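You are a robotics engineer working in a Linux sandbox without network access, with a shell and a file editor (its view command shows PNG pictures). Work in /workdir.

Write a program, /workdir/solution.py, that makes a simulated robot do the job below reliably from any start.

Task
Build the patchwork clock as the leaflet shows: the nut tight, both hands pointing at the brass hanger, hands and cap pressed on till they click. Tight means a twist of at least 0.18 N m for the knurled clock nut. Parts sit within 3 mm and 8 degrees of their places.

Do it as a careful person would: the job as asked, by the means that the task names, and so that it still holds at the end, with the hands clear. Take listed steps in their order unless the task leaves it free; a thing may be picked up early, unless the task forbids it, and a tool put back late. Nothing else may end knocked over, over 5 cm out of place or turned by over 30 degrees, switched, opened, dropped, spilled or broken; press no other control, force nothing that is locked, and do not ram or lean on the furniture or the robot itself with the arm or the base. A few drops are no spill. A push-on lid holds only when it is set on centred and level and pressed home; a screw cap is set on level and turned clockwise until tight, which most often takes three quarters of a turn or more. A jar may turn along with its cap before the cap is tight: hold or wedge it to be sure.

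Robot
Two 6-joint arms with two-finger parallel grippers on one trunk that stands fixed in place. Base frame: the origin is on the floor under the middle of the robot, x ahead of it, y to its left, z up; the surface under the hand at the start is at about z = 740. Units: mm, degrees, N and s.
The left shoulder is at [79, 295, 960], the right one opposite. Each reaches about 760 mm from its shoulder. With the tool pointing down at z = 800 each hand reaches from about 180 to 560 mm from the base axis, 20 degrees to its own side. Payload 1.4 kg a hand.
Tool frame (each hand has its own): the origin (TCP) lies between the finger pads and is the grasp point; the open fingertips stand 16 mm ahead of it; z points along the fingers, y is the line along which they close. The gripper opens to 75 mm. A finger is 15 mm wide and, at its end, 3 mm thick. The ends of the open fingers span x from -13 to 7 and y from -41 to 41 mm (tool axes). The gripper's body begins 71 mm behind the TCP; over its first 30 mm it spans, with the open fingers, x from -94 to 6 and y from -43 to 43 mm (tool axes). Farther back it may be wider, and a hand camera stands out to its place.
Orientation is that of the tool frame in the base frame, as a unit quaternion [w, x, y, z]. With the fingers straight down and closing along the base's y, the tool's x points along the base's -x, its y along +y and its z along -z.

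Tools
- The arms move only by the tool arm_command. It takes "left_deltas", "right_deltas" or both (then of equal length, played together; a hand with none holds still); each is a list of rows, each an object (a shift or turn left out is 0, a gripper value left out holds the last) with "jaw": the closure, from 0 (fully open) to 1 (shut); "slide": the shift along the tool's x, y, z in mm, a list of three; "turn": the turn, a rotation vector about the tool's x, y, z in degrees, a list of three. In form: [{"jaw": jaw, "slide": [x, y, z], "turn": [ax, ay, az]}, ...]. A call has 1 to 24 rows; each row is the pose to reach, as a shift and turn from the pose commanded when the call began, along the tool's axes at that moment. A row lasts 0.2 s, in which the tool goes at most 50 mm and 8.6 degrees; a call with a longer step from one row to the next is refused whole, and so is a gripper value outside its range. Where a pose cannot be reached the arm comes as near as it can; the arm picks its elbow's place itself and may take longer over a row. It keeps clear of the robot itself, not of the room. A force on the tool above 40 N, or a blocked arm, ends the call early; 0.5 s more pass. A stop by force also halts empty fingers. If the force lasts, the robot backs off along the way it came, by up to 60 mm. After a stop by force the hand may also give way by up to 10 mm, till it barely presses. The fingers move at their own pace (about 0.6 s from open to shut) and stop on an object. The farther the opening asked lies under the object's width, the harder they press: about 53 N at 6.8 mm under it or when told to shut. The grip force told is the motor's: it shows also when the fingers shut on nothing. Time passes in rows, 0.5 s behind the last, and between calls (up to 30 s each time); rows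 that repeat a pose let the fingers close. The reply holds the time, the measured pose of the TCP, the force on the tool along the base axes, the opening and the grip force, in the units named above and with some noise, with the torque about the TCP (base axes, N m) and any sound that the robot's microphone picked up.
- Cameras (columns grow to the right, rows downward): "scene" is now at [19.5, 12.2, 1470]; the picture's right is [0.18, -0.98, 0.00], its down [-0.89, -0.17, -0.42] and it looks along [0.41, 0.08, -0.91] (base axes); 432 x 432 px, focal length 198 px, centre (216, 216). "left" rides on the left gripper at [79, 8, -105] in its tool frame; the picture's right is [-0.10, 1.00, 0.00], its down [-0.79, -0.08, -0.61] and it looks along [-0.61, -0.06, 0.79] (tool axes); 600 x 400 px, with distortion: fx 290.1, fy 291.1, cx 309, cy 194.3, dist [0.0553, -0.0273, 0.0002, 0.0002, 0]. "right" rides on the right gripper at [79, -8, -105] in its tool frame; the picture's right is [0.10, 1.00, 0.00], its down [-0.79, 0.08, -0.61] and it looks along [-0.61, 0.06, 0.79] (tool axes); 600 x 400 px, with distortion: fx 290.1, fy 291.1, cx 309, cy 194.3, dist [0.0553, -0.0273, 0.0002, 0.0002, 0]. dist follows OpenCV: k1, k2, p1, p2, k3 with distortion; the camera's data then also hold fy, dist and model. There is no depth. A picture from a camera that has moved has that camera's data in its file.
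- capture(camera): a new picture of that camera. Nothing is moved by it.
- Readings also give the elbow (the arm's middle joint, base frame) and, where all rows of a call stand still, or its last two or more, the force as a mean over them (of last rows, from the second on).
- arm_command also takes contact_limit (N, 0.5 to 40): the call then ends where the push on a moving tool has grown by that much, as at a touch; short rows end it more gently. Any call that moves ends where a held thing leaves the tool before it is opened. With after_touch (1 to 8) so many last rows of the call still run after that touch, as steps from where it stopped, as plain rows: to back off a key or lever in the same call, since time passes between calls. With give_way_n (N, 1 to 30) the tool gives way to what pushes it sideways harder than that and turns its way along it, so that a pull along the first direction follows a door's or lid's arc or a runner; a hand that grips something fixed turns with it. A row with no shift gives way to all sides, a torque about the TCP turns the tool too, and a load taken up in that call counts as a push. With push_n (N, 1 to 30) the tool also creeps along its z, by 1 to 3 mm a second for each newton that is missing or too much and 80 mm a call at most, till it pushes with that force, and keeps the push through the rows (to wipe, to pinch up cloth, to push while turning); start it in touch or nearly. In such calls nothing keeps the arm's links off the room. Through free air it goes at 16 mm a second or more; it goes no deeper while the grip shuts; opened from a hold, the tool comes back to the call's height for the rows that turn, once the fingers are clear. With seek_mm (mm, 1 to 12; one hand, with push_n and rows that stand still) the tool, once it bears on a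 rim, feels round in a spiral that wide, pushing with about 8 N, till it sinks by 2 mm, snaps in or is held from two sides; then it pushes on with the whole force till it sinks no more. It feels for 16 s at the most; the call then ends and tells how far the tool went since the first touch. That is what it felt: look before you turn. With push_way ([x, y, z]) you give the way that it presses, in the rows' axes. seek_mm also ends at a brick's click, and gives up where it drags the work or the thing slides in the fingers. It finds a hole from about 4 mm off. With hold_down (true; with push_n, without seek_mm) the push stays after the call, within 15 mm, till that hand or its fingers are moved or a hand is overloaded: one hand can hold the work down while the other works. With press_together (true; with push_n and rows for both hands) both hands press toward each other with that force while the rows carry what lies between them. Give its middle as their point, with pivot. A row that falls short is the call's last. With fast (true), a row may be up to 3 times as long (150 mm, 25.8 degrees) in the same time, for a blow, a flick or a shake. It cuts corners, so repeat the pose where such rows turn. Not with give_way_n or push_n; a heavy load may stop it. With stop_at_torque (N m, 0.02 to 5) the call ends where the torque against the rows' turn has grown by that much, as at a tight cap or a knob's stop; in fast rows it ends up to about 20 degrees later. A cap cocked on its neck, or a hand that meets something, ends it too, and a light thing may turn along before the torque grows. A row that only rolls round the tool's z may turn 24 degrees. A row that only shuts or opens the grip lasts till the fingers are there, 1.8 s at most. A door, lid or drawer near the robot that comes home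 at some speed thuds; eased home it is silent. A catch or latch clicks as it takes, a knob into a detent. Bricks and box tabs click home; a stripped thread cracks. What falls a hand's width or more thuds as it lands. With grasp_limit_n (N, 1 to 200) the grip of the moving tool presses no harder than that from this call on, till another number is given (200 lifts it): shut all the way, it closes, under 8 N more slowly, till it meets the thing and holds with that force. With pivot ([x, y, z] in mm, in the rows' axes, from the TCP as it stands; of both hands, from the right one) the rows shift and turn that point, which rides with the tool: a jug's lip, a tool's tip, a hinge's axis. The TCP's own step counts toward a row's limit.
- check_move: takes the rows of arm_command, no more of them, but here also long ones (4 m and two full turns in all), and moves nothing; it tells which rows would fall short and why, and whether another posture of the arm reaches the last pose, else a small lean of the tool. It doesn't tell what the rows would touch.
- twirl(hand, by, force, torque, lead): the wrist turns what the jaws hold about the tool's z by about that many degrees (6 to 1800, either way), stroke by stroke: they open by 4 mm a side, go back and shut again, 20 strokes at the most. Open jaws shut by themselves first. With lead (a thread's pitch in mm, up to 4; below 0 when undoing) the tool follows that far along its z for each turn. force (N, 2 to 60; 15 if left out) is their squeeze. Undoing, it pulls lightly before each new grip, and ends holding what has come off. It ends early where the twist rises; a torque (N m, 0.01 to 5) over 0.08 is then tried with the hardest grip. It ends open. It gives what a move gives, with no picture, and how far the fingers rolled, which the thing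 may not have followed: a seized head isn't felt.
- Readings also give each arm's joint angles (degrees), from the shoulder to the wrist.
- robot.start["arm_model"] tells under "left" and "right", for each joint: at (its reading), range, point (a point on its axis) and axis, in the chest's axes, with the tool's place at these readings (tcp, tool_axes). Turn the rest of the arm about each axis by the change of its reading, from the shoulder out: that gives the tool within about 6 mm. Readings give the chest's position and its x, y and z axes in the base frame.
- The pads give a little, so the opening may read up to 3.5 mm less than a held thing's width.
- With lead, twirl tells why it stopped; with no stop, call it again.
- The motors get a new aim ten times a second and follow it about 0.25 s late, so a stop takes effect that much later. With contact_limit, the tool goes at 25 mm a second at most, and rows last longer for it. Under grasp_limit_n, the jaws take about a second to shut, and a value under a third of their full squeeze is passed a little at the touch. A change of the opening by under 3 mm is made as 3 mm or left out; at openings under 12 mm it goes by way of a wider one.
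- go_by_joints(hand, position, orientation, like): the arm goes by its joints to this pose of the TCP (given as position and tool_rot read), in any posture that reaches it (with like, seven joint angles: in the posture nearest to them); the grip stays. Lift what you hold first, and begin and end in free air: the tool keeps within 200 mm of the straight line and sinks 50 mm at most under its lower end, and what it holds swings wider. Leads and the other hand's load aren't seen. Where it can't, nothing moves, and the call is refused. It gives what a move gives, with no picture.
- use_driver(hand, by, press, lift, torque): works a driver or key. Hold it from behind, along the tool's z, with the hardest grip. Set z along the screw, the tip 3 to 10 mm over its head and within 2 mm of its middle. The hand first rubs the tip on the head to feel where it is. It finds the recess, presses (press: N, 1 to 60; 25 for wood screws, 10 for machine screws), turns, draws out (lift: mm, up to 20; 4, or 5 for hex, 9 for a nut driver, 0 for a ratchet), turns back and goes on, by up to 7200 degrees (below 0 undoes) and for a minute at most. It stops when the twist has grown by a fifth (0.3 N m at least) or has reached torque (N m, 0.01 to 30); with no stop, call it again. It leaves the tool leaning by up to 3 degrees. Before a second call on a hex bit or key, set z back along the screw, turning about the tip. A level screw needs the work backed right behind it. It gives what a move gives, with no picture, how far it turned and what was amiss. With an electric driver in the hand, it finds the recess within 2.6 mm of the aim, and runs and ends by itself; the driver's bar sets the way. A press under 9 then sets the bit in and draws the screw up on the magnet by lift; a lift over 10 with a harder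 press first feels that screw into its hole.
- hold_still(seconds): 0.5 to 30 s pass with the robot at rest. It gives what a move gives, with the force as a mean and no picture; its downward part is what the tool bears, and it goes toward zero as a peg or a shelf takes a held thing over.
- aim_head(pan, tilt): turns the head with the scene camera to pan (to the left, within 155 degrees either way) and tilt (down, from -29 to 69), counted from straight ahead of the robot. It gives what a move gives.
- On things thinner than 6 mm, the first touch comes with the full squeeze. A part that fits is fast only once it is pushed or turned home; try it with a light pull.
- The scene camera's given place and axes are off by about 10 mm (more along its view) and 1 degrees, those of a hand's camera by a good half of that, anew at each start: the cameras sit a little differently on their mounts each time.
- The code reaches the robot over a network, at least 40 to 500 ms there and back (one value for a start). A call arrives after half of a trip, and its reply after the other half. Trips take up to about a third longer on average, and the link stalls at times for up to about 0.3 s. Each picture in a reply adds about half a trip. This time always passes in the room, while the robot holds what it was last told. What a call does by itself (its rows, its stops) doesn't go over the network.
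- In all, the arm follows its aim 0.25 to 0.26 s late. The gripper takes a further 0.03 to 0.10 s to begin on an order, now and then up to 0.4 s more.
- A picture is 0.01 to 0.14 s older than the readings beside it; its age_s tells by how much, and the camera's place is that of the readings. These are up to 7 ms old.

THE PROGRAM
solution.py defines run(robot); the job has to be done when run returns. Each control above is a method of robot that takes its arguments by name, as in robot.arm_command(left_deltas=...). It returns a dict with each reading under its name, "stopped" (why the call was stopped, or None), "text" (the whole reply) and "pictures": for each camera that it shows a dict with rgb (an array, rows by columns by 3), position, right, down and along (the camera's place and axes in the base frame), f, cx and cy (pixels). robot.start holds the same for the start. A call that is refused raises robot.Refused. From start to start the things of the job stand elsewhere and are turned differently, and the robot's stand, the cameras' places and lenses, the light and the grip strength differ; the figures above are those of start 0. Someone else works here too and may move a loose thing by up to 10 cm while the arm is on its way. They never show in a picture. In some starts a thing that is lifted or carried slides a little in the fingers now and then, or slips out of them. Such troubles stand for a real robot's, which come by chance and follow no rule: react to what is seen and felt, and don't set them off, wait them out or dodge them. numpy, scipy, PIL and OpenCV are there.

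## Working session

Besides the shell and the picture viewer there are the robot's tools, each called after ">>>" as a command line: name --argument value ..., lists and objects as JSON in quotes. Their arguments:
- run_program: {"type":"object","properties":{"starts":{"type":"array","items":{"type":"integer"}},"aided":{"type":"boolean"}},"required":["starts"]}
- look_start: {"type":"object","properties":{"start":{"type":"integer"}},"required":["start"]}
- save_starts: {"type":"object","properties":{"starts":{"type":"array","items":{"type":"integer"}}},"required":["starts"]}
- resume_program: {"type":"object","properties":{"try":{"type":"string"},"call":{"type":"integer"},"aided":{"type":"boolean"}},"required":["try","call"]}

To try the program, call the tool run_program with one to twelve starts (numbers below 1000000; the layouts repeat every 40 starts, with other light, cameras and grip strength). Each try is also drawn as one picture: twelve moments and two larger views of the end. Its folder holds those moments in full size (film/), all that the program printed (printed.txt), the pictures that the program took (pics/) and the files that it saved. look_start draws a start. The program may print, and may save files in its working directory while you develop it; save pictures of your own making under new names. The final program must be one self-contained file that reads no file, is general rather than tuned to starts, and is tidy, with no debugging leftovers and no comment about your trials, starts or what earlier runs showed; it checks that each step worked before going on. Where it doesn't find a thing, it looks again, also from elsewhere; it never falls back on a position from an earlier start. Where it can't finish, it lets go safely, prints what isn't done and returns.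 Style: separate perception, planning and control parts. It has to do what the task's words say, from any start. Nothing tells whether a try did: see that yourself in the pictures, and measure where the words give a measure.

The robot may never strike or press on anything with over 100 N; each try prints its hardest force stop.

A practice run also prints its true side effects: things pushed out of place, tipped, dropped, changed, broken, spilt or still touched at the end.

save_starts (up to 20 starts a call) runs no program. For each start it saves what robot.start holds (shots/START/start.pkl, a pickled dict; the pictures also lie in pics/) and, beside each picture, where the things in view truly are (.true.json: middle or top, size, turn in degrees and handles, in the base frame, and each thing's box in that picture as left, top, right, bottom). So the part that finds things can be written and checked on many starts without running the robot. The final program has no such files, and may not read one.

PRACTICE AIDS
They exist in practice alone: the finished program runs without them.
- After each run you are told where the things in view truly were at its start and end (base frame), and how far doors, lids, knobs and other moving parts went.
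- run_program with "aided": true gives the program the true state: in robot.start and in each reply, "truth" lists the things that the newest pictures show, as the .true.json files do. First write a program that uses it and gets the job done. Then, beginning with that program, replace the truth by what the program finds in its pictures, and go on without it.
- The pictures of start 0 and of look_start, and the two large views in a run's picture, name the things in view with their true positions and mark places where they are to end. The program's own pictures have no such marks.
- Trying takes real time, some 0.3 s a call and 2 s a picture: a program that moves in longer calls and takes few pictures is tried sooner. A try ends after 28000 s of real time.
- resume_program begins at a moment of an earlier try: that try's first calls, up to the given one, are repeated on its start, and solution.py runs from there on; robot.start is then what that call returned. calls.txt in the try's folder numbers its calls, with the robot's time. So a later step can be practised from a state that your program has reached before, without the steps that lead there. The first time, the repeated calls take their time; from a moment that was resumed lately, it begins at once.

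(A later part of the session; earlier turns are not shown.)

```bash
cd /workdir && sed -n 520,860p src/f_task.py
```

```text
        self.travel(arm, hold.tool_for(scene.plate @ Pose(UP * (SHAFT_HEIGHT + 17), turn)))
        self.observe(near=False)
        for height in (9, 3):
            arm.line(hold.tool_for(scene.plate @ Pose(UP * (SHAFT_HEIGHT + height), turn)), 3, free=height > 5)
            self.observe()

    def thread_on(self):
        """Takes the held part down over each step of the shaft that its hole fits; tells whether it got to the end."""
        kind = self.hold.kind
        clearances = {top: kind.hole - radius for radius, top in SHAFT_STEPS if radius < kind.hole}
        for _ in range(len(clearances) + 2):
            rest = self.lower(centring=self.height_held() > min(clearances) - 1)
            level = min([*clearances, FREE_DROPS[kind]], key=lambda level: abs(level - rest))
            if level not in clearances:
                self.sight_plate(self.hold.arm.look())
                aside = flat_distance(self.hold.where.p, self.scene.plate(UP * rest))
                return self.height_held() < level + 3 and aside < 3.5
            play = min((clearance for top, clearance in clearances.items() if top > level), default=None)
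            if not self.feel_for(Search(max(clearances[level], 0.35), 1.8, play), np.zeros(3), UP * level, 3.0, 10):
                break
        return False

    def lower(self, centring):
        """Takes the held part down along the shaft until it rests on something; gives its height over the plate."""
        hold, plate = self.hold, self.scene.plate
        while True:
            here = plate.inverse()(hold.where.p)
            shift = -6 * UP - centring * here * [1, 1, 0]
            hold.arm.line(hold.arm.tool.shifted(plate.R @ shift), 1.6, free=False)
            if self.height_held() > here[2] - 1.5:
                return self.height_held()

    def bring_down(self, stance):
        """Takes the held part down the shaft as far as it goes by itself, and points a hand at the hanger."""
        hold, arm = self.hold, self.hold.arm
        for _ in range(self.LANDINGS):
            self.aim_at_shaft(stance)
            if self.thread_on() or self.heard_click:
                break
            arm.rise(SHAFT_HEIGHT + 12 - self.height_held())
        else:
            raise Trouble(f"the {hold.kind.name} does not go down the shaft")
        for _ in range(3 * hold.kind.is_hand):
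            skew = wrap(hold.where.yaw - self.scene.plate.yaw)
            if abs(skew) < 2 or self.heard_click:
                break
            arm.twist(hold.pose.p, -skew, 2)
            self.sight_plate(arm.look(), near=True)

    def fit_on_shaft(self, seat, stance):
        hold, arm, kind = self.hold, self.hold.arm, self.hold.kind
        self.forget_sounds()
        try:
            self.bring_down(stance)
        except Trouble:
            if not self.heard_click:
                raise
            arm.get_in_step()
        if kind is NUT:
            arm.twist(hold.pose.p, -40, 8)
        elif kind is not MEDALLION and self.push_till_click(arm, hold.pose.p, self.GRIPPED_PUSH):
            self.note_fast(kind)
        self.release()
        self.scene.built.append((kind, seat))
        self.check_seat(arm, kind, seat)

    def push_till_click(self, arm, point, most):
        """Presses a point of the tool down harder and harder, up to so many N; tells whether something clicked."""
        try:
            for force in range(8, most + 1, 5):
                if not self.heard_click:
                    arm.press(point, -force * UP)
            arm.let_up(point)
        except Stopped:
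            arm.get_in_step()
        return self.heard_click

    def press_on(self, kind):
        """Presses a part that sits on the shaft home with both fingertips."""
        scene = self.scene
        stance = plan_press(scene, self.arms, kind)
        if stance is None:
            raise Trouble(f"the {kind.name} is out of reach")
        arm, start = stance.arm, scene.level_plate.inverse() @ stance.tool
        tips = stance.tool.inverse()(stance.pose(UP * kind.height))
        self.use(arm)
        self.travel(arm, (scene.plate @ start).raised(HOVER), stance.grip.span)
        self.sight_plate(arm.look())
        for height in (22, 8):
            arm.line((scene.plate @ start).raised(height), 3)
            self.sight_plate(arm.look(), near=True)
            arm.poise(tips, scene.plate(start(tips)), (height - 3, height + 3), 0.8)
        arm.sink(tips, scene.plate(start(tips))[2] - 2)
        clicked = self.push_till_click(arm, tips, HARDEST_PUSH)
        arm.rise(HOVER)
        if not clicked:
            raise Trouble(f"the {kind.name} does not click")
        self.note_fast(kind)
        arm.open(32)
        self.check_seat(arm, kind, SEATS[kind][0])

    def reach_down(self, stance, opening):
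        """Takes the open fingers down to a stance at the shaft."""
        arm, scene = stance.arm, self.scene
        on_plate = scene.level_plate.inverse() @ stance.tool
        self.use(arm)
        self.travel(arm, (scene.plate @ on_plate).raised(HOVER + 8), opening)
        self.sight_plate(arm.look())
        arm.line((scene.plate @ on_plate).raised(2), 4)

    def grip_on_shaft(self, stance, force):
        """Centres the open fingers on the shaft and shuts them; gives the gripped thing's middle on the tool."""
        arm, scene = stance.arm, self.scene
        self.sight_plate(arm.look(), near=True)
        place = scene.plate(UP * (stance.pose.p[2] - FACE_HEIGHT))
        arm.poise(stance.grip.tool.inverse().p, place, (-1.2, 1.0), 2.0)
        arm.squeeze(force)
        if abs(arm.opening - stance.grip.span + 1.2) > 3:
            raise Trouble("the fingers missed their hold at the shaft")
        return arm.tool.inverse()(place) * [1, 0, 1]

    @staticmethod
    def let_go(arm, opening, height=HOVER):
        arm.relax()
        arm.open(opening)
        arm.rise(height)

    def set_hand(self, kind):
        """Turns a hand that sits loosely on the shaft until it points at the hanger."""
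        scene, seat = self.scene, SEATS[kind][0]
        found = seat_stances(scene, self.arms, kind, seat @ level_pose(UP, scene.skews[kind]))
        if not found:
            raise Trouble(f"the {kind.name} is out of reach")
        arm = found[0].arm
        self.reach_down(found[0], 32)
        middle = self.grip_on_shaft(found[0], 200)
        arm.twist(middle, -scene.skews[kind], 2)
        self.let_go(arm, 32)
        self.check_seat(arm, kind, seat)

    def snug_up(self, arm, middle):
        """Turns the gripped nut on by a few degrees at a time; tells whether it resists as a tight one does."""
        arm.press(middle, -self.NUT_PRESS * UP)
        for _ in range(5):
            if arm.kin.margin(arm.q) < 8:
                break
            arm.twist(middle, -7, self.NUT_PRESS)
            if arm.twist_felt > self.NUT_TWIST:
                return arm.opening > 2 * NUT.radius - 4.5
        return False

    def tighten(self):
        """Turns the nut stroke by stroke, pressing the plate onto the table, until it is tight."""
        scene = self.scene
        stance, stroke = plan_strokes(scene, self.arms)
        if stance is None:
            raise Trouble("the nut is out of reach")
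        arm, start = stance.arm, stance.tool
        self.reach_down(stance, 40)
        for _ in range(3000 // stroke):
            middle = self.grip_on_shaft(stance, 200)
            arm.press(middle, -self.NUT_PRESS * UP)
            try:
                arm.twist(middle, -stroke, self.NUT_PRESS, stop_at_torque=0.2)
            except Stopped:
                arm.get_in_step()
                if self.snug_up(arm, middle):
                    break
            arm.relax()
            arm.open(40)
            start = start.shifted(scene.plate(UP * NUT_GRIP_HEIGHT) - start(middle))
            arm.twist(middle, (bearing(start.R[:, 1]) - bearing(arm.tool.R[:, 1]) + 60) % 360 - 60, end=start)
        else:
            raise Trouble("the nut does not go tight")
        self.note_fast(NUT)
        self.let_go(arm, 40)

    def slide_plate(self, place):
        """Takes the plate by its middle and slides it over the table."""
        scene = self.scene
        stance = plan_slide(scene, self.arms, place)
        if stance is None:
            raise Trouble("the plate is out of reach")
        arm, span = stance.arm, stance.grip.span
        self.reach_down(stance, min(span + 26, FULL_OPENING))
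        self.grip_on_shaft(stance, 30)
        held, shift = arm.tool.inverse() @ scene.plate, (place - scene.plate.p) * [1, 1, 0]
        arm.line(arm.tool.shifted(shift + 5 * unit(shift)), 4, free=False)
        scene.plate = arm.tool @ held
        self.let_go(arm, span + 18, HOVER + 8)
        self.review_plate()

    def height_held(self):
        return (self.scene.plate.inverse() @ self.hold.where).p[2]

    def plan(self, kind, seats):
        """The best next carry that the robot's own body is not in the way of; None if there is none."""
        scene = self.scene
        while True:
            plan = plan_carry(scene, self.arms, [part for part in scene.loose if part.kind is kind], seats)
            if plan is None:
                return None
            self.use(plan.start.arm)
            blocked = [s for s in (plan.start, plan.end) if s.cramp
                       and not s.arm.can_reach([s.hover, s.tool.raised(18), s.tool.shifted([-4, 0, -3])], s.grip.opening)]
            if not blocked:
                return plan
            scene.blocked += blocked

    def carry(self, kind):
        """Takes a part of this kind to its seat, or to a place from which that can be done."""
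        if self.scene.missing(kind):
            self.search(kind)
            if not self.scene.free_seats(kind):
                return
        plan = self.plan(kind, self.scene.free_seats(kind))
        if plan:
            self.carry_out(plan)
        else:
            self.pull_in(next(part for part in self.scene.loose if part.kind is kind))

    def carry_out(self, plan):
        self.haven = plan.start.pose if plan.seat else plan.end.pose
        self.scene.setbacks.append(plan.start)
        self.pick(plan.part, plan.start)
        self.scene.setbacks[-1] = plan.end
        if plan.seat is None:
            self.set_down(plan.end.pose, blindly=not plan.part.on_table or plan.end.pose.tilt > 1)
        elif plan.part.kind.is_petal:
            self.fit_petal(plan.seat, plan.end)
        else:
            self.fit_on_shaft(plan.seat, plan.end)
        self.scene.setbacks.pop()

    def make_room(self):
        """Does one thing toward a better place for the plate, if it needs one; tells whether it did."""
        scene = self.scene
        place, in_the_way = plan_shift(scene, self.arms)
        if place is None:
            return False
        for part in in_the_way:
            plan = plan_righting(scene, part, pick_stances(scene, self.arms, part), [place])
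            if plan:
                self.carry_out(plan)
                return True
        self.slide_plate(place)
        return True

    def free_hands(self):
        """Backs both hands out of whatever they were doing; a part still held goes back onto the table."""
        for arm in self.arms:
            if not arm.in_step:
                arm.get_in_step()
            hold = self.hold if self.hold and self.hold.arm is arm else None
            if hold and not hold.is_empty:
                arm.rise(max(FACE_HEIGHT + SHAFT_HEIGHT + 8 - hold.where.p[2], 10) if not hold.kind.is_petal else 15)
                self.set_down(self.haven, blindly=True)
            elif hold:
                self.last_seen, self.hold = hold.where, None
            if arm.tool(FINGERTIP)[2] < FACE_HEIGHT + SHAFT_HEIGHT + 10:
                if arm.opening < FULL_OPENING - 5:
                    arm.open(arm.opening + 6)
                arm.rise(HOVER)

    def work_on(self, kind, turn):
        """Does the next thing toward finishing a step. A hand can't be turned once it has clicked home."""
        scene = self.scene
        if scene.unfinished()[:1] != [kind]:
            return
        if scene.free_seats(kind):
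            if not self.make_room():
                self.carry(kind)
        elif kind is NUT:
            self.tighten()
        elif self.heard_click:
            self.note_fast(kind)
        elif abs(scene.skews.get(kind, 0)) > min(3.5 + 0.5 * turn, self.HAND_SKEW - 1):
            self.set_hand(kind)
        else:
            self.press_on(kind)
        petals_done = kind.is_petal and MEDALLION in scene.unfinished()[:1]
        self.in_doubt = petals_done or (kind.is_hand and not scene.free_seats(kind))    # a finger often hides a blade

    def attempt(self, step, *arguments):
        """Tries a step, after sorting things out if the one before went wrong."""
        try:
            if self.in_doubt:
                self.free_hands()
                self.review_plate()
                self.in_doubt = False
            step(*arguments)
        except Trouble as trouble:
            print(f"{trouble}; trying again")
            self.in_doubt = self.in_doubt or not isinstance(trouble, Moved)

    def build(self):
        """Finds the parts that have not shown yet, then works on the first unfinished step until all are done."""
        scene, turns = self.scene, dict.fromkeys(KINDS, 0)
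        for kind in filter(scene.missing, KINDS):
            self.attempt(self.search, kind)
        while scene.unfinished():
            kind = scene.unfinished()[0]
            turns[kind] += 1
            if turns[kind] > self.TURNS * kind.count:
                raise Trouble(f"there is no headway with the {kind.name}")
            self.attempt(self.work_on, kind, turns[kind])

    def report(self):
        left = [f"fitting the {kind.name}" for kind in self.scene.unfinished()]
        left += [f"pointing the {kind.name}" for kind, skew in self.scene.skews.items() if abs(skew) > self.HAND_SKEW]
        return "not done: " + ", ".join(left) if left else "the clock is built"

    def withdraw(self):
        """Leaves both hands empty and clear of the work."""
        for _ in range(3):
            try:
                self.free_hands()
                for arm in self.arms:
                    self.park(arm)
                return
            except Trouble as trouble:
                print(trouble)


def run(robot):
    builder = Builder(robot)
    try:
        builder.take_stock()
        builder.build()
    except Trouble as trouble:
        print(f"stopping: {trouble}")
    builder.withdraw()
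    print(builder.report())
```

```bash
cd /workdir && cat src/d_planning.py | head -400
```

```text
# ======================================================================== planning

HOVER = 42.0            # height from which a part or a seat is looked at before going down to it
SIGHT_LINES = np.array([[-0.33, 0, 0.944], [-0.3, -0.4, 0.866], [-0.3, 0.4, 0.866]])    # from the camera past the fingers
NUT_GRIP_HEIGHT = 22.3  # of the fingertips over the plate while they turn the nut
PRESS_REACH = 390.0     # out to here an arm is stiff enough to press hard and to work on the shaft
SAFE_Y = 395.0          # farther to the side than this, and than the parts, there may be a wall or a rail
HARDEST_PUSH = 38       # N, just short of the force at which the robot stops
PARKED = [0, -20, 15, 65, 0, 0]                 # joints of the left arm, out of the way above its own half
LOOKOUTS = [[-15, 21, -9, 74, 1, 50], [-52, 36, -10, 62, 44, 74], [-40, 13, 14, 68, 45, 72], [-19, 28, 2, 70, 39, 50],
            [-5, -5, 19, 73, 10, 11], [-6, 6, 32, 66, 13, -4], [-4, 12, 8, 55, 30, -65], [-4, 4, 5, 73, 25, -64],
            [-20, 23, 1, 66, -32, -93], [-4, 9, 11, 46, 11, -10]]       # and from which it sees all of that half
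RELAY_COST = 14.0       # what setting a part down and gripping it anew is worth, in the units of a stance's cost


class Part:
    """A loose part and where it was last seen."""

    def __init__(self, kind, pose):
        self.kind, self.pose = kind, pose

    @property
    def on_table(self):
        return self.pose.p[2] < TABLE_HEIGHT + 6 and self.pose.tilt < 4


class Heights:
    """A map of how high things stand, each grown sideways by a margin."""

    CELL = 2.0

    def __init__(self, solids, margin):
        self.grid = np.full((500, 900), TABLE_HEIGHT, np.float32)
        for solid in sorted(solids, key=lambda s: s[:, 2].max()):
            outline, top = cv2.convexHull(self.cells(solid)[:, ::-1].astype(np.int32)), float(solid[:, 2].max())
            cv2.fillConvexPoly(self.grid, outline, top)
            cv2.polylines(self.grid, [outline], True, top, max(int(2 * margin / self.CELL), 1))

    def cells(self, points):
        return np.clip(np.round(points[:, :2] / self.CELL).astype(int) + [0, 450], 0, [499, 899])

    def clearance(self, points):
        return float((points[:, 2] - self.grid[tuple(self.cells(points).T)]).min())


class Scene:
    """What is known of the table: the plate, the parts built onto it, and the loose parts."""

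    def __init__(self):
        self.plate = None
        self.built = []
        self.fast = set()                               # the kinds that are screwed tight or have clicked home
        self.skews = {}                                 # by how many degrees each hand is seen to miss the hanger
        self.loose = []
        self.blocked = []                               # stances that the robot's body is in the way of
        self.setbacks = []                              # stances in which something went wrong
        self.pulls = []                                 # tool poses from which a part has been drawn in
        self.spread = np.zeros((0, 3))                  # where things have been seen: there is table around them
        self.tape = None                                # the pose of the yellow tape along the table's front edge

    @property
    def level_plate(self):
        return level_pose([*self.plate.p[:2], FACE_HEIGHT], self.plate.yaw)

    @property
    def safe_x(self):
        """How far out the tool may cross the table without nearing the leaflet behind the plate."""
        return 440.0 if self.plate is None else self.plate.p[0] + 60

    def safe_y(self, kin):
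        """How far to its own side an arm is sure to have room."""
        return float(np.max(70 - kin.sign * self.spread[:, 1], initial=SAFE_Y))

    def plate_solids(self, bare=False):
        if self.plate is None:
            return []
        on_it = [] if bare else RIBS + [solid for kind, seat in self.built for solid in kind.at(seat)]
        return [self.level_plate(solid) for solid in [PLATE_DISC, HANGER, *SHAFT, *on_it]]

    def solids(self, without=(), bare=False):
        return self.plate_solids(bare) + [s for p in self.loose if p not in without for s in p.kind.at(p.pose)]

    def screens(self, plate, kind, pose, eye):
        """The solids on a plate that may hide from an eye some of the outline of a part in this pose."""
        level = plate.inverse()(pose.p)[2]
        if not kind.is_petal:
            solids = [cylinder(radius, level + kind.height, top, 12) for radius, top in SHAFT_STEPS
                      if top > level + kind.height]
            solids += [solid for other, seat in self.built for solid in other.at(seat)
                       if other is not kind and (seat.p[2] > level + 3 or other.colour == kind.colour)]
        else:
            solids = SHAFT + [solid for other, seat in self.built for solid in other.at(seat) if not other.is_petal
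                              or level < 13 and flat_distance(plate(seat.p), eye) < flat_distance(pose.p, eye) - 4]
        return [plate(solid) for solid in solids]

    def missing(self, kind):
        """How many parts of a kind are unaccounted for."""
        return kind.count - sum(part.kind is kind for part in self.loose) - sum(k is kind for k, _ in self.built)

    def free_seats(self, kind):
        return [seat for seat in SEATS[kind] if all(seat is not taken for _, taken in self.built)]

    def unfinished(self):
        """The kinds that are not yet in place and, where they should be, fast."""
        return [kind for kind in KINDS if self.free_seats(kind) or (kind in FASTENERS and kind not in self.fast)]

    def doubtful(self):
        """The built parts that could still come off or be set right: the petals, or else the last on the shaft."""
        on_shaft = [(kind, seat) for kind, seat in self.built if not kind.is_petal]
        return on_shaft[-1:] or list(self.built)

    def decoys(self, kind):
        """The solids on the table against which this kind's outline does not show."""
        return [self.tape(solid) for solid in TAPE] if self.tape and kind.colour == "yellow" else []

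    def alike(self, kind):
        """The solids of the known things that have this kind's colour."""
        placed = [(k, self.level_plate @ seat) for k, seat in self.built] + [(p.kind, p.pose) for p in self.loose]
        fixed = [self.level_plate(solid) for solid in (HANGER, *SHAFT)] + self.decoys(kind)
        return fixed + [solid for k, pose in placed if k.colour == kind.colour for solid in k.at(pose)]

    def free_spots(self, part, reserved=()):
        """Places between the things seen on the table that leave room around this part and the reserved places."""
        front = self.tape(self.tape.inverse()(self.spread) * [0, 1, 0] + [36, 0, 0]) if self.tape else self.spread
        hull = cv2.convexHull(np.vstack([self.spread, front])[:, :2].astype(np.float32))
        taken = [(other.pose(other.kind.centre), other.kind.footprint) for other in self.loose if other is not part]
        taken += [(place, PLATE_RADIUS + 20) for place in (self.plate.p, *reserved)] + [(self.plate(HANGER.mean(0)), 20)]
        spots = []
        for x in np.arange(250.0, self.safe_x + 60, 20):
            for y in np.arange(-420.0, 480, 20):
                room = min(flat_distance((x, y), centre) - radius for centre, radius in taken) - part.kind.footprint
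                if room > 12 and cv2.pointPolygonTest(hull, (x, y), True) > part.kind.footprint - 30:
                    spots.append((np.array([x, y, TABLE_HEIGHT]), room))
        return spots


def body_clearance(kin, q):
    """Roughly how far the hand is from being held off by the robot's platform or by the foot of its own arm."""
    centres = kin.as_read(q - kin.offsets)(HAND_SPHERES[:, :3])
    beyond = abs(centres - KEEP_OUT_MIDDLE) - KEEP_OUT_HALF_SIZE
    platform = np.linalg.norm(np.maximum(beyond, 0), axis=1) + np.minimum(beyond.max(1), 0)
    foot = np.hypot(np.linalg.norm((centres - kin.base)[:, :2], axis=1), np.maximum(centres[:, 2] - 975, 0))
    return float(min((platform - HAND_SPHERES[:, 3]).min(), (foot - HAND_SPHERES[:, 4]).min()))


def sideways(kin, q):
    """How far to the arm's own side its hand or the bulk of its wrist reaches."""
    tool, joints, _ = kin.chain(q)
    return float(max((-kin.sign * tool(HAND_CORNERS)[:, 1]).max(), (-kin.sign * joints[3:, 1]).max() + 55))


def overhang(scene, kin, q, place):
    """How far a hand that works at a place sticks out to where something may stand; to the side it counts more."""
    ahead = kin.forward(q)(HAND_CORNERS)[:, 0].max() - max(scene.safe_x + 90, place[0] + 45)
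    return max(ahead, 0) + 3 * max(sideways(kin, q) - max(scene.safe_y(kin), abs(place[1]) + 45), 0)


def screening(eye, point):
    """By how much the line from an eye to a point comes too near to the robot's platform."""
    return max(PLATFORM_FRONT + 15 - np.interp(PLATFORM_HEIGHTS, [point[2], eye[2]], [point[0], eye[0]]).min(), 0)


class Grip:
    """The tool's pose in a part's frame; the tool leans about the closing line, which lies in the part's plane.

    line: the middle, the bearing and the length of that line; tips: their height over the part's underside;
    exact: whether the grip serves to fit the part; short: by how much the middles of the pads stop short of the line.
    """

    def __init__(self, line, lean, tips=0.0, exact=True, short=0.0):
        middle, across, self.span = line
        self.lean, self.tips, self.exact = lean, tips, exact
        self.opening = min(self.span + 14, FULL_OPENING)
        leaning = rot_y(-lean) @ TOOL_DOWN
        self.tool = level_pose([*middle, 0], across - 90) @ Pose(self.offset(leaning), leaning).shifted([-short, 0, 0])

    def offset(self, leaning):
        pad = PAD_OUTLINE @ leaning.T
        lowest, chord = pad[:, 2].argmin(), 5.0 if self.span > 30 else 3.5
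        ends = [np.interp(pad[lowest, 2] + chord, side[:, 2], side[:, 0]) for side in (pad[lowest::-1], pad[lowest:])]
        return [-np.mean(ends), 0, self.tips - pad[lowest, 2]]


class Pinch(Grip):
    """A grip from any side, with the ends of the pads at a height in the part, for a part that lies anyhow."""

    def offset(self, leaning):
        return UP * self.tips - leaning @ [-0.5, 0, 11.5]


def closing_lines(kind):
    """The lines along which the fingers can close on a part: those that serve to fit it, and the others."""
    if kind.is_round:
        return [((0, 0), 90, 2 * kind.radius)], []
    if kind.is_hand:
        return ([((0, 0), way + skew, 18.0) for way in (90, -90) for skew in (0, -20, 20)],
                [((0, 0), way + skew, 18.0) for way in (0, 180) for skew in (-45, -22, 0, 22, 45)])
    crosswise = [((-3.2, 5.6), 24, 57.5), ((14.9, 1.0), 75, 36.3)]
    aside = 0.0 if kind is PETALS[-1] else -1.2         # away from the one neighbour that is there before it
    return ([((0, aside), way, 58.9) for way in (0, 180)],
            [((x, y * side), way + across * side, span)
             for (x, y), across, span in crosswise for side in (1, -1) for way in (0, 180)])


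def grips_of(kind):
    """To be fitted, a petal is held by its top half, so that the inner finger stays clear of its neighbours."""
    best, others = closing_lines(kind)
    grips = [Grip(line, lean, 2.0, False) for line in others for lean in (-25, -15, 0, 25, 35, 40, 45)]
    for line, lean in itertools.product(best, range(-25, 46, 5)):
        if kind.is_petal:
            grips.append(Grip(line, lean, *((5.3, True, -0.7) if 15 <= lean <= 35 else (2.0, False))))
        else:
            grips.append(Grip(line, lean))
    return grips


def far_grips_of(kind):
    """Rough grips for the very end of an arm's reach; the part turns to fit the pads as they close."""
    narrow_end = [((-17, 0), way, 20.0) for way in (90, -90)] if kind.is_petal else []
    return [Grip((middle, across + skew, span), 47, 2.0 * kind.is_petal, False, short)
            for middle, across, span in sum(closing_lines(kind), narrow_end) for skew in (0, -8, 8, -16, 16)
            for short in (0, 4)]


GRIPS = {kind: grips_of(kind) for kind in KINDS}
FAR_GRIPS = {kind: far_grips_of(kind) for kind in KINDS}
PINCHES = {kind: [Pinch(line, lean, kind.height / 2, False) for line in sum(closing_lines(kind), [])
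                  for lean in range(-180, 180, 10)] for kind in KINDS}


class Stance:
    """An arm with a grip on a part in a given pose. Its cost is infinite where the arm can't do that."""

    def __init__(self, scene, arm, kind, pose, grip):
        self.arm, self.pose, self.grip = arm, pose, grip
        self.tool = pose @ grip.tool
        self.cost = np.inf
        lean, slope = -np.degrees(np.arcsin(np.clip(self.tool.R[2, :2], -1, 1)))
        across = max(pose.p[1] * arm.kin.sign - 120, 0)
        if self.tool.R[2, 2] > -0.6 or abs(slope) > 40 or across > 50:
            return
        self.q = arm.kin.inverse(self.tool)
        if arm.kin.margin(self.q) < 5:
            return
        above = arm.kin.inverse(self.tool.raised(15))
        if arm.kin.margin(above) < 4:
            return
        self.cramp = max(20 - min(body_clearance(arm.kin, q) for q in (self.q, above)), 0)
        if self.cramp > 28 or any(arm is other.arm and np.linalg.norm(self.tool.step_to(other.tool)) < 2
                                  for other in scene.blocked):
            return
        screened = screening(self.hover(arm.mount.p), pose.p - [min(kind.radius, 30), 0, 0])
        setbacks = sum(arm is other.arm and np.linalg.norm(self.tool.step_to(other.tool)) < 14 for other in scene.setbacks)
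        stretch = max(flat_distance(pose.p, arm.kin.base) - PRESS_REACH, 0) * (pose.p[2] > FACE_HEIGHT + 8)
        blade_hidden = kind.is_hand * (2 if grip.tool.R[0, 0] < 0 else 8 * abs(grip.tool.R[1, 0]))
        self.cost = (0.2 * abs(lean - (20 if kind.is_petal else 5)) + 0.3 * abs(slope) + 0.01 * abs(self.q[5])
                     + 0.4 * max(14 - arm.kin.margin(self.q), 0) + 0.5 * max(-36 - self.q[2], 0) + 0.1 * stretch
                     + 0.6 * screened + 0.5 * overhang(scene, arm.kin, self.q, pose.p) + 0.1 * across
                     + 0.03 * self.cramp ** 2 + 5 * setbacks + (blade_hidden if grip.exact else 3))

    @property
    def hover(self):
        return self.tool.shifted([min(self.cramp, 25), 0, HOVER])

    def is_clear(self, heights, opening):
        fingers = np.vstack(finger_points(FINGER_CLOUD, opening))
        return heights.clearance(self.tool(fingers)) > -2 and heights.clearance(self.tool(BODY_CLOUD)) > 6


def turns_of(kind, pose, step=15):
    """The poses that are as good as this one."""
    return [pose @ level_pose([0, 0, 0], yaw) for yaw in range(0, 360, step)] if kind.is_round else [pose]


def stances(scene, arms, kind, poses, grips, heights, opening=None):
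    found = [Stance(scene, arm, kind, pose, grip) for arm in arms for pose in poses for grip in grips]
    return sorted((s for s in found if s.cost < np.inf and s.is_clear(heights, opening or s.grip.opening)),
                  key=lambda s: s.cost)


def pick_stances(scene, arms, part, ignored=()):
    choices = [GRIPS, FAR_GRIPS] if part.on_table else [PINCHES]
    for (bare, margin), grips in itertools.product([(False, 3), (False, 0), (True, 0)], choices):
        heights = Heights(scene.solids([part, *ignored], bare), margin)
        found = stances(scene, arms, part.kind, turns_of(part.kind, part.pose), grips[part.kind], heights)
        if found:
            return found
    return []


def seat_stances(scene, arms, kind, seat):
    """Ways to hold a part at its seat. A petal that is out of level reach is canted, its near end first."""
    heights = Heights(scene.solids(bare=True), 1)
    grips = [grip for grip in GRIPS[kind] if grip.exact]
    pose = scene.level_plate @ seat
    for cant in (0, 3, 6, 9) if kind.is_petal else (0,):
        poses = [pose @ Pose([0, 0, 29 * np.sin(np.radians(cant))], rot_y(-cant))] if cant else turns_of(kind, pose)
        found = stances(scene, arms, kind, poses, grips, heights, grips[0].span + 3)
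        if found:
            return found
    return []


class Plan:
    """One carry: a part goes from a stance to its seat or, with no seat, to a better place on the table."""

    def __init__(self, part, start, end, seat, cost):
        self.part, self.start, self.end, self.seat, self.cost = part, start, end, seat, cost


def best_pair(starts, ends):
    cheapest = {}
    for end in ends:
        cheapest.setdefault((end.arm, end.grip), end)
    pairs = [(start, cheapest[start.arm, start.grip]) for start in starts if (start.arm, start.grip) in cheapest]
    return min(pairs, key=lambda pair: pair[0].cost + 2 * pair[1].cost, default=None)


def plan_relay(scene, part, starts, ends):
    """Where to set a part down so that one of the best grips for its seat can take it up."""
    def distinct(options, limit):
        chosen = {}
        for option in options:
            chosen.setdefault((option.arm, option.grip), option)
        return list(chosen.values())[:limit]

    kind, heights = part.kind, Heights(scene.solids([part]), 8)
    ends = distinct([end for end in ends if end.cost < ends[0].cost + 3], 3)
    starts = distinct([start for start in starts if start.arm is ends[0].arm], 2) + distinct(starts, 3)

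    def awkwardness(spot, room):
        return (sum(abs(flat_distance(spot, s.arm.kin.base) - 350) for s in (starts[-1], ends[0]))
                + 0.3 * flat_distance(spot, part.pose.p) - 3 * min(room, 45))

    best = None
    for count, (spot, _) in enumerate(sorted(scene.free_spots(part), key=lambda s: awkwardness(*s))[:150]):
        if best and count > 10:
            break
        poses = [pose for yaw in range(0, 360, 20) for pose in [kind.centred(level_pose(spot, yaw))]
                 if flat_distance(pose.p, part.pose.p) > 15 or abs(wrap(yaw - part.pose.yaw)) > 25 and not kind.is_round]
        for group in [poses] if kind.is_round else [[pose] for pose in poses]:
            downs, ups = ([(Stance(scene, s.arm, kind, pose, s.grip), s) for s in side for pose in group]
                          for side in (starts, ends))
            downs, ups = ([(here.cost + there.cost, here, there) for here, there in side
                           if here.cost < np.inf and here.is_clear(heights, here.grip.opening)]
                          for side in (downs, ups))
            if downs and ups:
                (down_cost, down, start), (up_cost, _, _) = (min(side, key=lambda o: o[0]) for side in (downs, ups))
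                if best is None or down_cost + 2 * up_cost < best.cost:
                    best = Plan(part, start, down, None, down_cost + 2 * up_cost)
    return best


def plan_righting(scene, part, starts, reserved=()):
    """Where to set down a part that lies anyhow, turned as near to upright as the hand can lean."""
    kind, heights = part.kind, Heights(scene.solids([part]), 8)
    options = [(start.cost + 0.25 * abs(lean) + 0.4 * tilt + 0.6 * max(tilt - 35, 0), index, lean)
               for index, start in enumerate(starts) for lean in range(-35, 41, 5)
               for tilt in [abs(wrap(start.grip.lean - lean))]]
    spots = scene.free_spots(part, reserved)
    for cost, index, lean in sorted(options)[:40]:
        start = starts[index]
        arm, grip = start.arm, start.grip
        turned = Pose(R=rot_y(-lean) @ TOOL_DOWN @ grip.tool.R.T)
        pads = (turned @ grip.tool)(np.vstack(finger_points(PAD_OUTLINE, grip.span)))
        turned = turned.raised(-np.vstack([pads, *kind.at(turned)])[:, 2].min())
        spots.sort(key=lambda s: abs(flat_distance(s[0], arm.kin.base) - 330) + 0.3 * flat_distance(s[0], part.pose.p)
                   - 3 * min(s[1], 45))
        poses = [kind.centred(level_pose(spot, yaw) @ turned) for spot, _ in spots[:12] for yaw in range(0, 360, 30)]
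        downs = stances(scene, [arm], kind, poses, [grip], heights)
        if downs:
            return Plan(part, start, downs[0], None, cost)
    return None


def plan_clearing(scene, arms, part):
    """A carry that takes away a neighbour which keeps the hand from a part."""
    near = [other for other in scene.loose if other is not part and flat_distance(other.pose.p, part.pose.p) < 190]
    for others in [[other] for other in near] + list(itertools.combinations(near, 2)):
        for stance in pick_stances(scene, arms, part, others)[:1]:
            return plan_righting(scene, others[0], pick_stances(scene, arms, others[0]), [stance.tool(PALM.mean(0))])
    return None


def plan_carry(scene, arms, parts, seats):
    """The next carry for these alike parts and their free seats; None if there is no way."""
    starts = {part: pick_stances(scene, arms, part) for part in parts}
    for part in parts:
        if not starts[part]:
            plan = plan_clearing(scene, arms, part)
        else:
            plan = None if part.on_table else plan_righting(scene, part, starts[part])
        if plan:
            return plan
    parts = [part for part in parts if part.on_table]
    if not parts:
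        return None
    ends = {seat: seat_stances(scene, arms, parts[0].kind, seat) for seat in seats}
```

```bash
cd /workdir && sed -n 400,630p src/d_planning.py; cat src/b_shapes.py
```

```text
    ends = {seat: seat_stances(scene, arms, parts[0].kind, seat) for seat in seats}
    options = []
    for part in filter(starts.get, parts):
        for seat in filter(ends.get, seats):
            relay_cost = starts[part][0].cost + 2 * ends[seat][0].cost + RELAY_COST
            options.append((relay_cost - 2 * ends[seat][0].cost, part, seat, None))
            pair = best_pair(starts[part], ends[seat])
            if pair:
                options.append((pair[0].cost + 2 * (pair[1].cost - ends[seat][0].cost), part, seat, pair))

    def with_the_rest(option):
        rest = [other[0] for other in options if other[1] is not option[1] and other[2] is not option[2]]
        return 1.01 * option[0] + min(rest, default=0)

    for cost, part, seat, pair in sorted(options, key=with_the_rest):
        plan = Plan(part, *pair, seat, cost) if pair else plan_relay(scene, part, starts[part], ends[seat])
        if plan:
            return plan
    return next(filter(None, (plan_righting(scene, part, starts[part]) for part in parts)), None)


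def plan_shift(scene, arms):
    """A better place for a plate that is hard to reach or crowds a part, and the parts to clear away first."""
    now = scene.level_plate
    parts = [(part, np.vstack(part.kind.at(part.pose))[:, :2]) for part in scene.loose if part.on_table]
    hanger = now.R[:2, 0] * 108

    def crowded(place, gap):
        return [part for part, points in parts
                if np.linalg.norm(points - place, axis=1).min() < PLATE_RADIUS + gap
                or np.linalg.norm(points - place - hanger, axis=1).min() < 12 + gap]

    stuck, petals_left = crowded(now.p[:2], 2), scene.unfinished()[0].is_petal

    def cost(place, gap=12):
        stretch = min(flat_distance(place, arm.kin.base) for arm in arms) - PRESS_REACH
        remoteness = max(place[0] - 470, 320 - place[0], abs(place[1]) - 250, 0 if petals_left else stretch, 0)
        crowding = sum(60 + 3 * max(PLATE_RADIUS - flat_distance(place, part.pose.p), 0) if part in stuck else 25
                       for part in crowded(place, gap))
        return remoteness + crowding + 0.15 * flat_distance(place, now.p)

    if cost(now.p[:2], 2) < 22:
        return None, []
    best = min((now.p[:2] + [x, y] for x in range(-120, 81, 5) for y in range(-160, 161, 10) if np.hypot(x, y) >= 20),
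               key=cost)
    if cost(best) > cost(now.p[:2], 2) - 15:
        return None, []
    return np.r_[best, FACE_HEIGHT], [part for part in crowded(best, 12) if part not in stuck]


def plan_slide(scene, arms, place):
    """The stance from which the plate can be slid to a place, held by its shaft or by the medallion on it."""
    span, tips = (2 * SHAFT_STEPS[-1][0], 18.0) if scene.free_seats(MEDALLION) else (2 * MEDALLION.radius, 15.0)
    heights, options = Heights([solid for kind, seat in scene.built if kind.is_hand
                                for solid in kind.at(scene.level_plate @ seat)], 2), []
    for arm, lean, pose in itertools.product(arms, range(-20, 41, 10), turns_of(NUT, scene.level_plate, 30)):
        grip = Grip(((0, 0), 90, span), lean, tips)
        pair = [Stance(scene, arm, NUT, at, grip) for at in (pose, Pose(place, pose.R))]
        if pair[0].is_clear(heights, grip.opening):
            options.append((pair[0].cost + pair[1].cost, pair[0]))
    cost, start = min(options, key=lambda option: option[0])
    return start if cost < np.inf else None


def plan_pull(scene, arms, part):
    """An arm, its pose with the shut fingertips on a part that is too far out to grip, and the shift to draw that in.

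    Rolled onto its side, the hand can lean out farther than it does to grip. The tips hook over the far edge if they can.
    """
    kind, place, options = part.kind, part.pose.p, []
    cloud, maps = gripper_cloud(0), [Heights(scene.solids([part]), margin) for margin in (4, 14)]
    arms = [arm for arm in arms if part.on_table and flat_distance(place, arm.kin.base) > 560]
    for arm, lean, roll, swing in itertools.product(arms, (45, 50, 55, 60), range(-110, 111, 10), range(-40, 41, 20)):
        out = rot_z(bearing(place - arm.kin.base) + swing)
        R, shift = out @ rot_y(-lean) @ rot_z(roll) @ TOOL_DOWN, -70 * out[:, 0]
        if flat_distance(place + shift, scene.plate.p) < PLATE_RADIUS + kind.radius + 5:
            continue
        for beyond in ((kind.solids[0] @ part.pose.R.T @ out[:, 0]).max() + 5, 3):
            tool = Pose(place + beyond * out[:, 0] + UP * kind.height - R @ FINGERTIP, R)
            q = arm.kin.inverse(tool)
            if min(arm.kin.margin(q), arm.kin.margin(arm.kin.inverse(tool.raised(16)))) > 4:
                swept, body = np.vstack([tool(cloud) + share * shift for share in (0, 0.5, 1)]), tool(BODY_CLOUD)
                clear, roomy = (heights.clearance(swept) > 4 for heights in maps)
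                repeats = sum(np.linalg.norm(tool.step_to(other)) < 30 for other in scene.pulls)
                cost = (overhang(scene, arm.kin, q, place) + 0.5 * lean + 0.2 * abs(swing) + 25 * (beyond == 3) - 10 * roomy
                        + 0.1 * body[:, 0].max() - 0.5 * min(body[:, 2].min(), TABLE_HEIGHT + 35) + 15 * repeats)
                options += [(cost, (arm, tool, shift))] if clear else []
    return min(options, key=lambda option: option[0])[1] if options else None


def plan_press(scene, arms, kind):
    """The stance in which both fingertips stand on top of a part on the shaft, on either side of the shaft."""
    def cost(stance):
        command = stance.q + stance.arm.wind_up(FINGERTIP, -HARDEST_PUSH * UP, q=stance.q)
        return stance.cost + abs(stance.grip.lean) + 0.5 * max(10 - body_clearance(stance.arm.kin, command), 0)

    span = 2.0 if kind is CAP else 2 * kind.hole + 3
    grips = [Grip(((0, 0), 90, span), lean, kind.height) for lean in (-5, 0, 5, 10)]
    found = stances(scene, arms, kind, turns_of(NUT, scene.level_plate @ SEATS[kind][0]), grips,
                    Heights([s for part in scene.loose for s in part.kind.at(part.pose)], 3), span)
    return min(found, key=cost, default=None)


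def plan_strokes(scene, arms):
    """The stance from which the nut can be turned clockwise the farthest, and by how many degrees."""
    heights, best = Heights(scene.solids(bare=True), 1), (-np.inf, None, 0)
    seat = scene.level_plate.raised(NUT_GRIP_HEIGHT)
    for arm, grip in itertools.product(arms, GRIPS[NUT]):
        ring = [Stance(scene, arm, NUT, seat @ level_pose([0, 0, 0], -yaw), grip) for yaw in range(0, 360, 10)]
        good = [s.cost < 25 and s.cramp < 8 and arm.kin.margin(s.q) > 9 and s.is_clear(heights, 40) for s in ring]
        for first in np.flatnonzero(good):
            run = [ring[first]]
            while len(run) < 19 and good[(first + len(run)) % 36]:
                if abs(ring[(first + len(run)) % 36].q - run[-1].q).max() > 25:
                    break
                run.append(ring[(first + len(run)) % 36])
            worth = 10 * len(run) - 2 * abs(grip.lean) - 2 * np.mean([stance.cost for stance in run])
            if worth > best[0] and len(run) > 3:
                best = (worth, run[0], 10 * (len(run) - 1))
    return best[1:]


class Search:
    """Where a seat's mouth may truly lie around the place at which it is seen, given the strokes that missed it.

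    clearance: by how much the mouth is wider than what goes into it, a side; span: how far out the strokes end;
    play: how far from the mouth the part can get, where a thinner piece of the shaft is already in its hole.
    """

    def __init__(self, clearance, span, play=None):
        steps = np.linspace(-3, 3, 41)
        self.spots = np.array([[x, y] for x in steps for y in steps])
        self.clearance, self.span, self.play = clearance, span, play
        self.odds = 1 / (1 + np.square(self.spots).sum(1) / 1.5) ** 3
        self.middle = np.zeros(3)                       # the strokes end on a circle around this
        self.pull = 1.2                                 # the friction (N) that a stroke has to overcome
        self.start = self.end = None

    def passed(self, start, end):
        """How surely a stroke finds the mouth, for each place where it may lie."""
        stroke = (end - start)[:2]
        along = np.clip((self.spots - start[:2]) @ stroke / (stroke @ stroke + 1e-6), 0, 1)
        return ramp(self.clearance - np.linalg.norm(start[:2] + np.outer(along, stroke) - self.spots, axis=1), 0, 0.8)

    def mind_wall(self, here, way, shortfall):
        """The mouth lies within the play, and likely that far back if the stroke was cut short."""
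        ahead = self.spots - here[:2]
        self.odds *= 1 - 0.7 * ramp(np.linalg.norm(ahead, axis=1), self.play + 0.4, 0.6)
        self.odds *= 1 - 0.65 * ramp(shortfall, 1.0, 0.8) * ramp(ahead @ way, -0.4 * self.play, 0.8)
        self.middle[:2] = self.odds @ self.spots / self.odds.sum()

    def next_stroke(self, here, handy):
        """The best shift from where the last stroke has ended; strokes along the handy way go the truest."""
        def promise(end):
            stroke = (end - here)[:2]
            return (self.odds @ self.passed(here, end)) * (1 + abs(stroke @ handy[:2]) / (np.linalg.norm(stroke) + 1))

        if self.start is not None:
            self.odds *= 1 - 0.75 * self.passed(self.start, here)
            way = unit((self.end - self.start)[:2])
            shortfall = (self.end - here)[:2] @ way
            self.pull = np.clip(self.pull + 0.15 * shortfall, 0.4, 2.6)
            if self.play:
                self.mind_wall(here, way, shortfall)
        ends = (self.middle + self.span * rot_z(angle)[:, 0] for angle in range(0, 360, 8))
        self.start, self.end = here, max(ends, key=promise)
        return (self.end - here)[:2]


def view_poses(scene, arm, target, distances, count):
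    """Tool poses, with their joints, from which a point shows in the free upper part of the picture.

    For each distance, so many of those that look down on it the most steeply.
    """
    kin, chosen = arm.kin, []
    for distance in distances:
        found = []
        for lean, roll, aside, sight in itertools.product(range(-20, 51, 10), range(-90, 91, 30), range(-40, 41, 20),
                                                          SIGHT_LINES):
            R = rot_z(bearing(target - kin.base)) @ rot_x(aside) @ rot_y(-lean) @ rot_z(roll) @ TOOL_DOWN
            tool = Pose(target - R @ (distance * sight + arm.mount.p), R)
            slant = np.degrees(np.arccos(-R[2] @ sight))
            if slant > 60 or tool.p[2] < 865 or not 190 < tool.p[0] < scene.safe_x or kin.sign * tool.p[1] > 90:
                continue
            q = kin.inverse(tool)
            if kin.margin(q) > 8 and body_clearance(kin, q) > 25 and sideways(kin, q) < scene.safe_y(kin):
                screened = screening(tool(arm.mount.p), target - [30, 0, 0])
                found.append((slant + 0.25 * abs(roll) + 0.3 * abs(aside) + 80 * abs(sight[1]) + screened, tool, q))
        chosen += [(tool, q) for _, tool, q in sorted(found, key=lambda f: f[0])[:count]]
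    return chosen


def varied(poses, count, trait):
    """Of (tool, joints) pairs, the first and those that differ the most from it and from each other in a trait."""
    chosen = poses[:1]
    while len(chosen) < min(count, len(poses)):
        chosen.append(max(poses, key=lambda pose: min(np.linalg.norm(trait(*pose) - trait(*c)) for c in chosen)))
    return [tool for tool, _ in sorted(chosen, key=lambda pose: pose[1][5])]


def air_path(scene, arm, goal, load):
    """Joint waypoints to a tool pose that keep the gripper and the points of its load over everything, and inboard."""
    kin, start = arm.kin, arm.tool
    corners = [start, goal]
    if flat_distance(start.p, goal.p) > 110 or min(start.p[0], goal.p[0]) < 235:
        corners[1:1] = [pose.shifted([np.clip(x, 300, scene.safe_x) - x, 0, 0])
                        for pose, x in ((pose, pose(FINGERTIP)[0]) for pose in (start, goal))]
    joints = [arm.q] + [kin.nearest(pose, FINGERTIP) for pose in corners[1:]]
    poses = []
    for a, b, qa, qb in zip(corners, corners[1:], joints, joints[1:]):
        steps = int(max(np.linalg.norm(a.p - b.p) / 20, abs(qb - qa).max() / 6)) + 1
        for share in np.linspace(0, 1, steps + 1)[bool(poses):]:
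            pose = kin.forward(qa + (qb - qa) * share)
            poses.append(pose.shifted(a(FINGERTIP) + (b(FINGERTIP) - a(FINGERTIP)) * share - pose(FINGERTIP)))
    limit = max(scene.safe_y(kin), sideways(kin, joints[0]), sideways(kin, joints[-1]))
    poses = [pose.shifted([0, kin.sign * max(sideways(kin, kin.nearest(pose, FINGERTIP)) - limit, 0), 0]) for pose in poses]
    heights = Heights(scene.solids(), 22)
    cloud = np.vstack([gripper_cloud(arm.opening), *load])
    need = np.array([max(14 - heights.clearance(pose(cloud)), 0) for pose in poses])
    apart = abs(np.subtract.outer(np.arange(len(poses)), np.arange(len(poses))))
    lift = np.maximum(need - 12 * np.maximum(apart - 2, 0), 0).max(1)
    poses = ([poses[0].raised(h) for h in np.arange(8, lift[0], 8)] + [p.raised(h) for p, h in zip(poses, lift)]
             + [poses[-1].raised(h) for h in np.arange(0, lift[-1], 8)[::-1]])
    return [kin.nearest(pose, FINGERTIP) for pose in poses]


# ======================================================================== the kit and the gripper


def prism(outline, bottom, top):
    outline = np.asarray(outline, float)
    return np.vstack([np.c_[outline, np.full(len(outline), float(z))] for z in (bottom, top)])


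def mirrored(half):
    return list(half) + [(x, -y) for x, y in reversed(half) if y]


def circle(radius, corners=24):
    a = np.arange(corners) * 2 * np.pi / corners
    return radius * np.c_[np.cos(a), np.sin(a)]


def cylinder(radius, bottom, top, corners=24):
    return prism(circle(radius, corners), bottom, top)


class Kind:
    """A sort of part, as convex solids. Its frame lies in its underside, x toward a wide end or a point."""

    def __init__(self, name, colour, solids, hole=0.0, count=1):
        self.name, self.colour, self.solids, self.hole, self.count = name, colour, solids, hole, count
        points = np.vstack(solids)
        self.height = float(points[:, 2].max())
        self.radius = float(np.hypot(points[:, 0], points[:, 1]).max())
        self.is_petal, self.is_hand = name.endswith("petal"), name.endswith("hand")
        self.is_round = not (self.is_petal or self.is_hand)
        self.depth_spread = 1.5 if self.is_petal else 0.1       # only a large outline tells how far away it is
        self.middle = np.array([0.35 * self.radius if self.is_hand else 4.0 * self.is_petal, 0, self.height / 2])
        centre, self.footprint = cv2.minEnclosingCircle(points[:, :2].astype(np.float32))
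        self.centre = np.array([*centre, 0.0])

    def overturned(self, pose):
        """The pose with the same outline and the other side up."""
        return pose @ Pose(UP * (10.5 if self.is_petal else self.height), rot_x(180))

    def at(self, pose):
        return [pose(solid) for solid in self.solids]

    def centred(self, pose):
        """The pose, shifted so that the part's footprint lies around the place of its origin."""
        return pose.shifted(-pose.R @ self.centre * [1, 1, 0])


PETAL_OUTLINE = np.array(mirrored([(-29.45, 5.8), (18.7, 18.65), (23.4, 16.9), (27.2, 11.7), (29.45, 3.8)]))
PETAL_BODY = np.vstack([prism(PETAL_OUTLINE, 0, 10.5), prism(0.4 * PETAL_OUTLINE, 11.5, 12)])
PETAL_COLOURS = ("red", "yellow", "green", "blue", "purple", "pink")
PETALS = [Kind(colour + " petal", colour, [PETAL_BODY], count=2) for colour in PETAL_COLOURS]
HUB = cylinder(9.0, 0, 6.2)
MEDALLION = Kind("medallion", "cream", [cylinder(28.0, 0, 8, 36)], hole=5.3)
NUT = Kind("nut", "brass", [cylinder(12.6, 0, 8)], hole=5.2)
HOUR_HAND = Kind("hour hand", "black", [HUB, prism(mirrored([(7, 3.05), (35, 6), (50, 0)]), 0.6, 2)], hole=3.55)
MINUTE_HAND = Kind("minute hand", "black", [HUB, prism(mirrored([(7, 3.0), (53.3, 4), (76, 0)]), 0.6, 2)], hole=2.55)
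CAP = Kind("cap", "orange", [np.vstack([cylinder(7.3, 0, 8), cylinder(3.6, 9.2, 9.5, 12)])], hole=1.5)
FASTENERS = [NUT, HOUR_HAND, MINUTE_HAND, CAP]
KINDS = [*PETALS, MEDALLION, *FASTENERS]            # in the leaflet's order

# The plate's frame lies in its face, at the shaft, with x toward the hanger.
TABLE_HEIGHT = 740.0
FACE_HEIGHT = TABLE_HEIGHT + 23.5
PLATE_RADIUS = 94.0
PLATE_DISC = np.vstack([cylinder(PLATE_RADIUS, -6.8, -0.9, 96), cylinder(PLATE_RADIUS - 0.9, -7.7, 0, 96)])
HANGER = prism(mirrored([(90, 11), (113, 11), (118.5, 9.5), (122.5, 5.5), (124, 0)]), -5.5, -2.5)
RIB_HEIGHT = 5.4
RIBS = [prism(mirrored([(47.45, 2), (66.8, 2)]), 0, RIB_HEIGHT) @ rot_z(-30 * hour).T for hour in range(12)]
PETAL_SEATS = [level_pose(rot_z(-30 * hour)[:, 0] * 53.5, -30 * hour) for hour in range(12)]
SHAFT_STEPS = [(1.2, 50.5), (2.25, 45.5), (3.25, 37.5), (4.9, 28.7)]        # the radius and the top of each
SHAFT = [cylinder(radius, 0, top, 12) for radius, top in SHAFT_STEPS]
SHAFT_HEIGHT = SHAFT_STEPS[0][1]
SEATS = {kind: PETAL_SEATS[hour::6] for hour, kind in enumerate(PETALS)}
SEATS.update({kind: [Pose([0, 0, height])] for kind, height in (
    (MEDALLION, 12.0), (NUT, 20.0), (HOUR_HAND, 30.0), (MINUTE_HAND, 38.0), (CAP, 46.0))})
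TAPE = [prism([(-12, y), (12, y), (12, y + 40), (-12, y + 40)], 0, 0.5) for y in range(-800, 800, 40)]
FREE_DROPS = {MEDALLION: 12.0, NUT: 24.7, HOUR_HAND: 31.5, MINUTE_HAND: 40.0, CAP: 47.0}   # how low each goes by itself

# One finger in tool axes, y counted from its pad: the edges that the hand camera sees, and its bulk.
FINGER_EDGES = np.array([[5.64, 17.05, -34.5], [5.61, 12.05, -22.5], [5.45, 7.67, -11.6], [5.44, 2.73, 15.86],
                         [4.54, 0.34, 16.03], [-5.62, 0.28, 15.94], [-18.41, 0.25, 1.66], [-28.4, 0.92, -9.5],
                         [-49.51, 2.18, -34.5]])
FINGER_SOLIDS = [np.array([[5.5, 0, 16], [5.5, 2.8, 16], [-5.6, 0, 16], [-5.6, 2.8, 16],
                           [5.5, 0, -11.6], [5.5, 7.7, -11.6], [-30, 0, -11.6], [-30, 7.7, -11.6]]),
                 np.array([[5.5, 0, -11.6], [5.5, 7.7, -11.6], [-30, 0, -11.6], [-30, 7.7, -11.6],
                           [6, 0, -72], [6, 34, -62], [6, 34, -72], [-82, 0, -72], [-82, 24, -72]])]
PAD_OUTLINE = np.array([[5.5, 0, -11.6], [5.5, 0, 16], [-5.6, 0, 16], [-30, 0, -11.6]])
PALM = prism(mirrored([(-94, 48), (10, 48)]), -100, -63)
CAMERA_BODY = np.array([[x, y, z] for y in (-30, 30) for x, z in ((62, -118), (96, -92), (110, -110), (76, -136))])
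# What the robot keeps apart: points of the hand, each with its least distance to the platform and to the arm's foot.
HAND_SPHERES = np.array([[x, side * y, z, platform, foot] for side in (-1, 1) for x, y, z, platform, foot in (
    (95, 12, -122, 15, 62), (-6, 34, 0, 25, 64), (-1, 53, -54, 19, 81), (-85, 50, -59, 22, 84), (-42, 16, -65, 57, 116))])
KEEP_OUT_MIDDLE, KEEP_OUT_HALF_SIZE = np.array([0, 0, 823.5]), np.array([157, 427, 30.5])
PLATFORM_FRONT, PLATFORM_END, PLATFORM_HEIGHTS = 167.0, 420.0, (793.5, 854.0)      # the black slab under the arms
FINGERTIP = np.array([0.0, 0.0, 16.0])
FULL_OPENING = 75.0


def finger_points(points, opening):
    """The given points of a finger, for both fingers, in tool axes."""
    return [(points + [0, opening / 2, 0]) * [1, side, 1] for side in (-1, 1)]


def gripper_solids(opening):
    return [PALM] + [solid for piece in FINGER_SOLIDS for solid in finger_points(piece, opening)]


def filled(solid, steps):
    """Points on the straight lines between all corners of a convex solid."""
    a, b = np.triu_indices(len(solid), 1)
    points = np.linspace(solid[a], solid[b], steps).reshape(-1, 3)
    return np.unique(np.round(points / 1.5), axis=0) * 1.5


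HAND_CORNERS = np.vstack([CAMERA_BODY, *gripper_solids(FULL_OPENING)])
FINGER_CLOUD = np.vstack([FINGER_SOLIDS[0], filled(FINGER_SOLIDS[0], 7), filled(FINGER_SOLIDS[1], 7)])
BODY_CLOUD = np.vstack([filled(PALM, 5), filled(CAMERA_BODY, 4)])


def gripper_cloud(opening):
    return np.vstack([BODY_CLOUD, *finger_points(FINGER_CLOUD, opening)])
```

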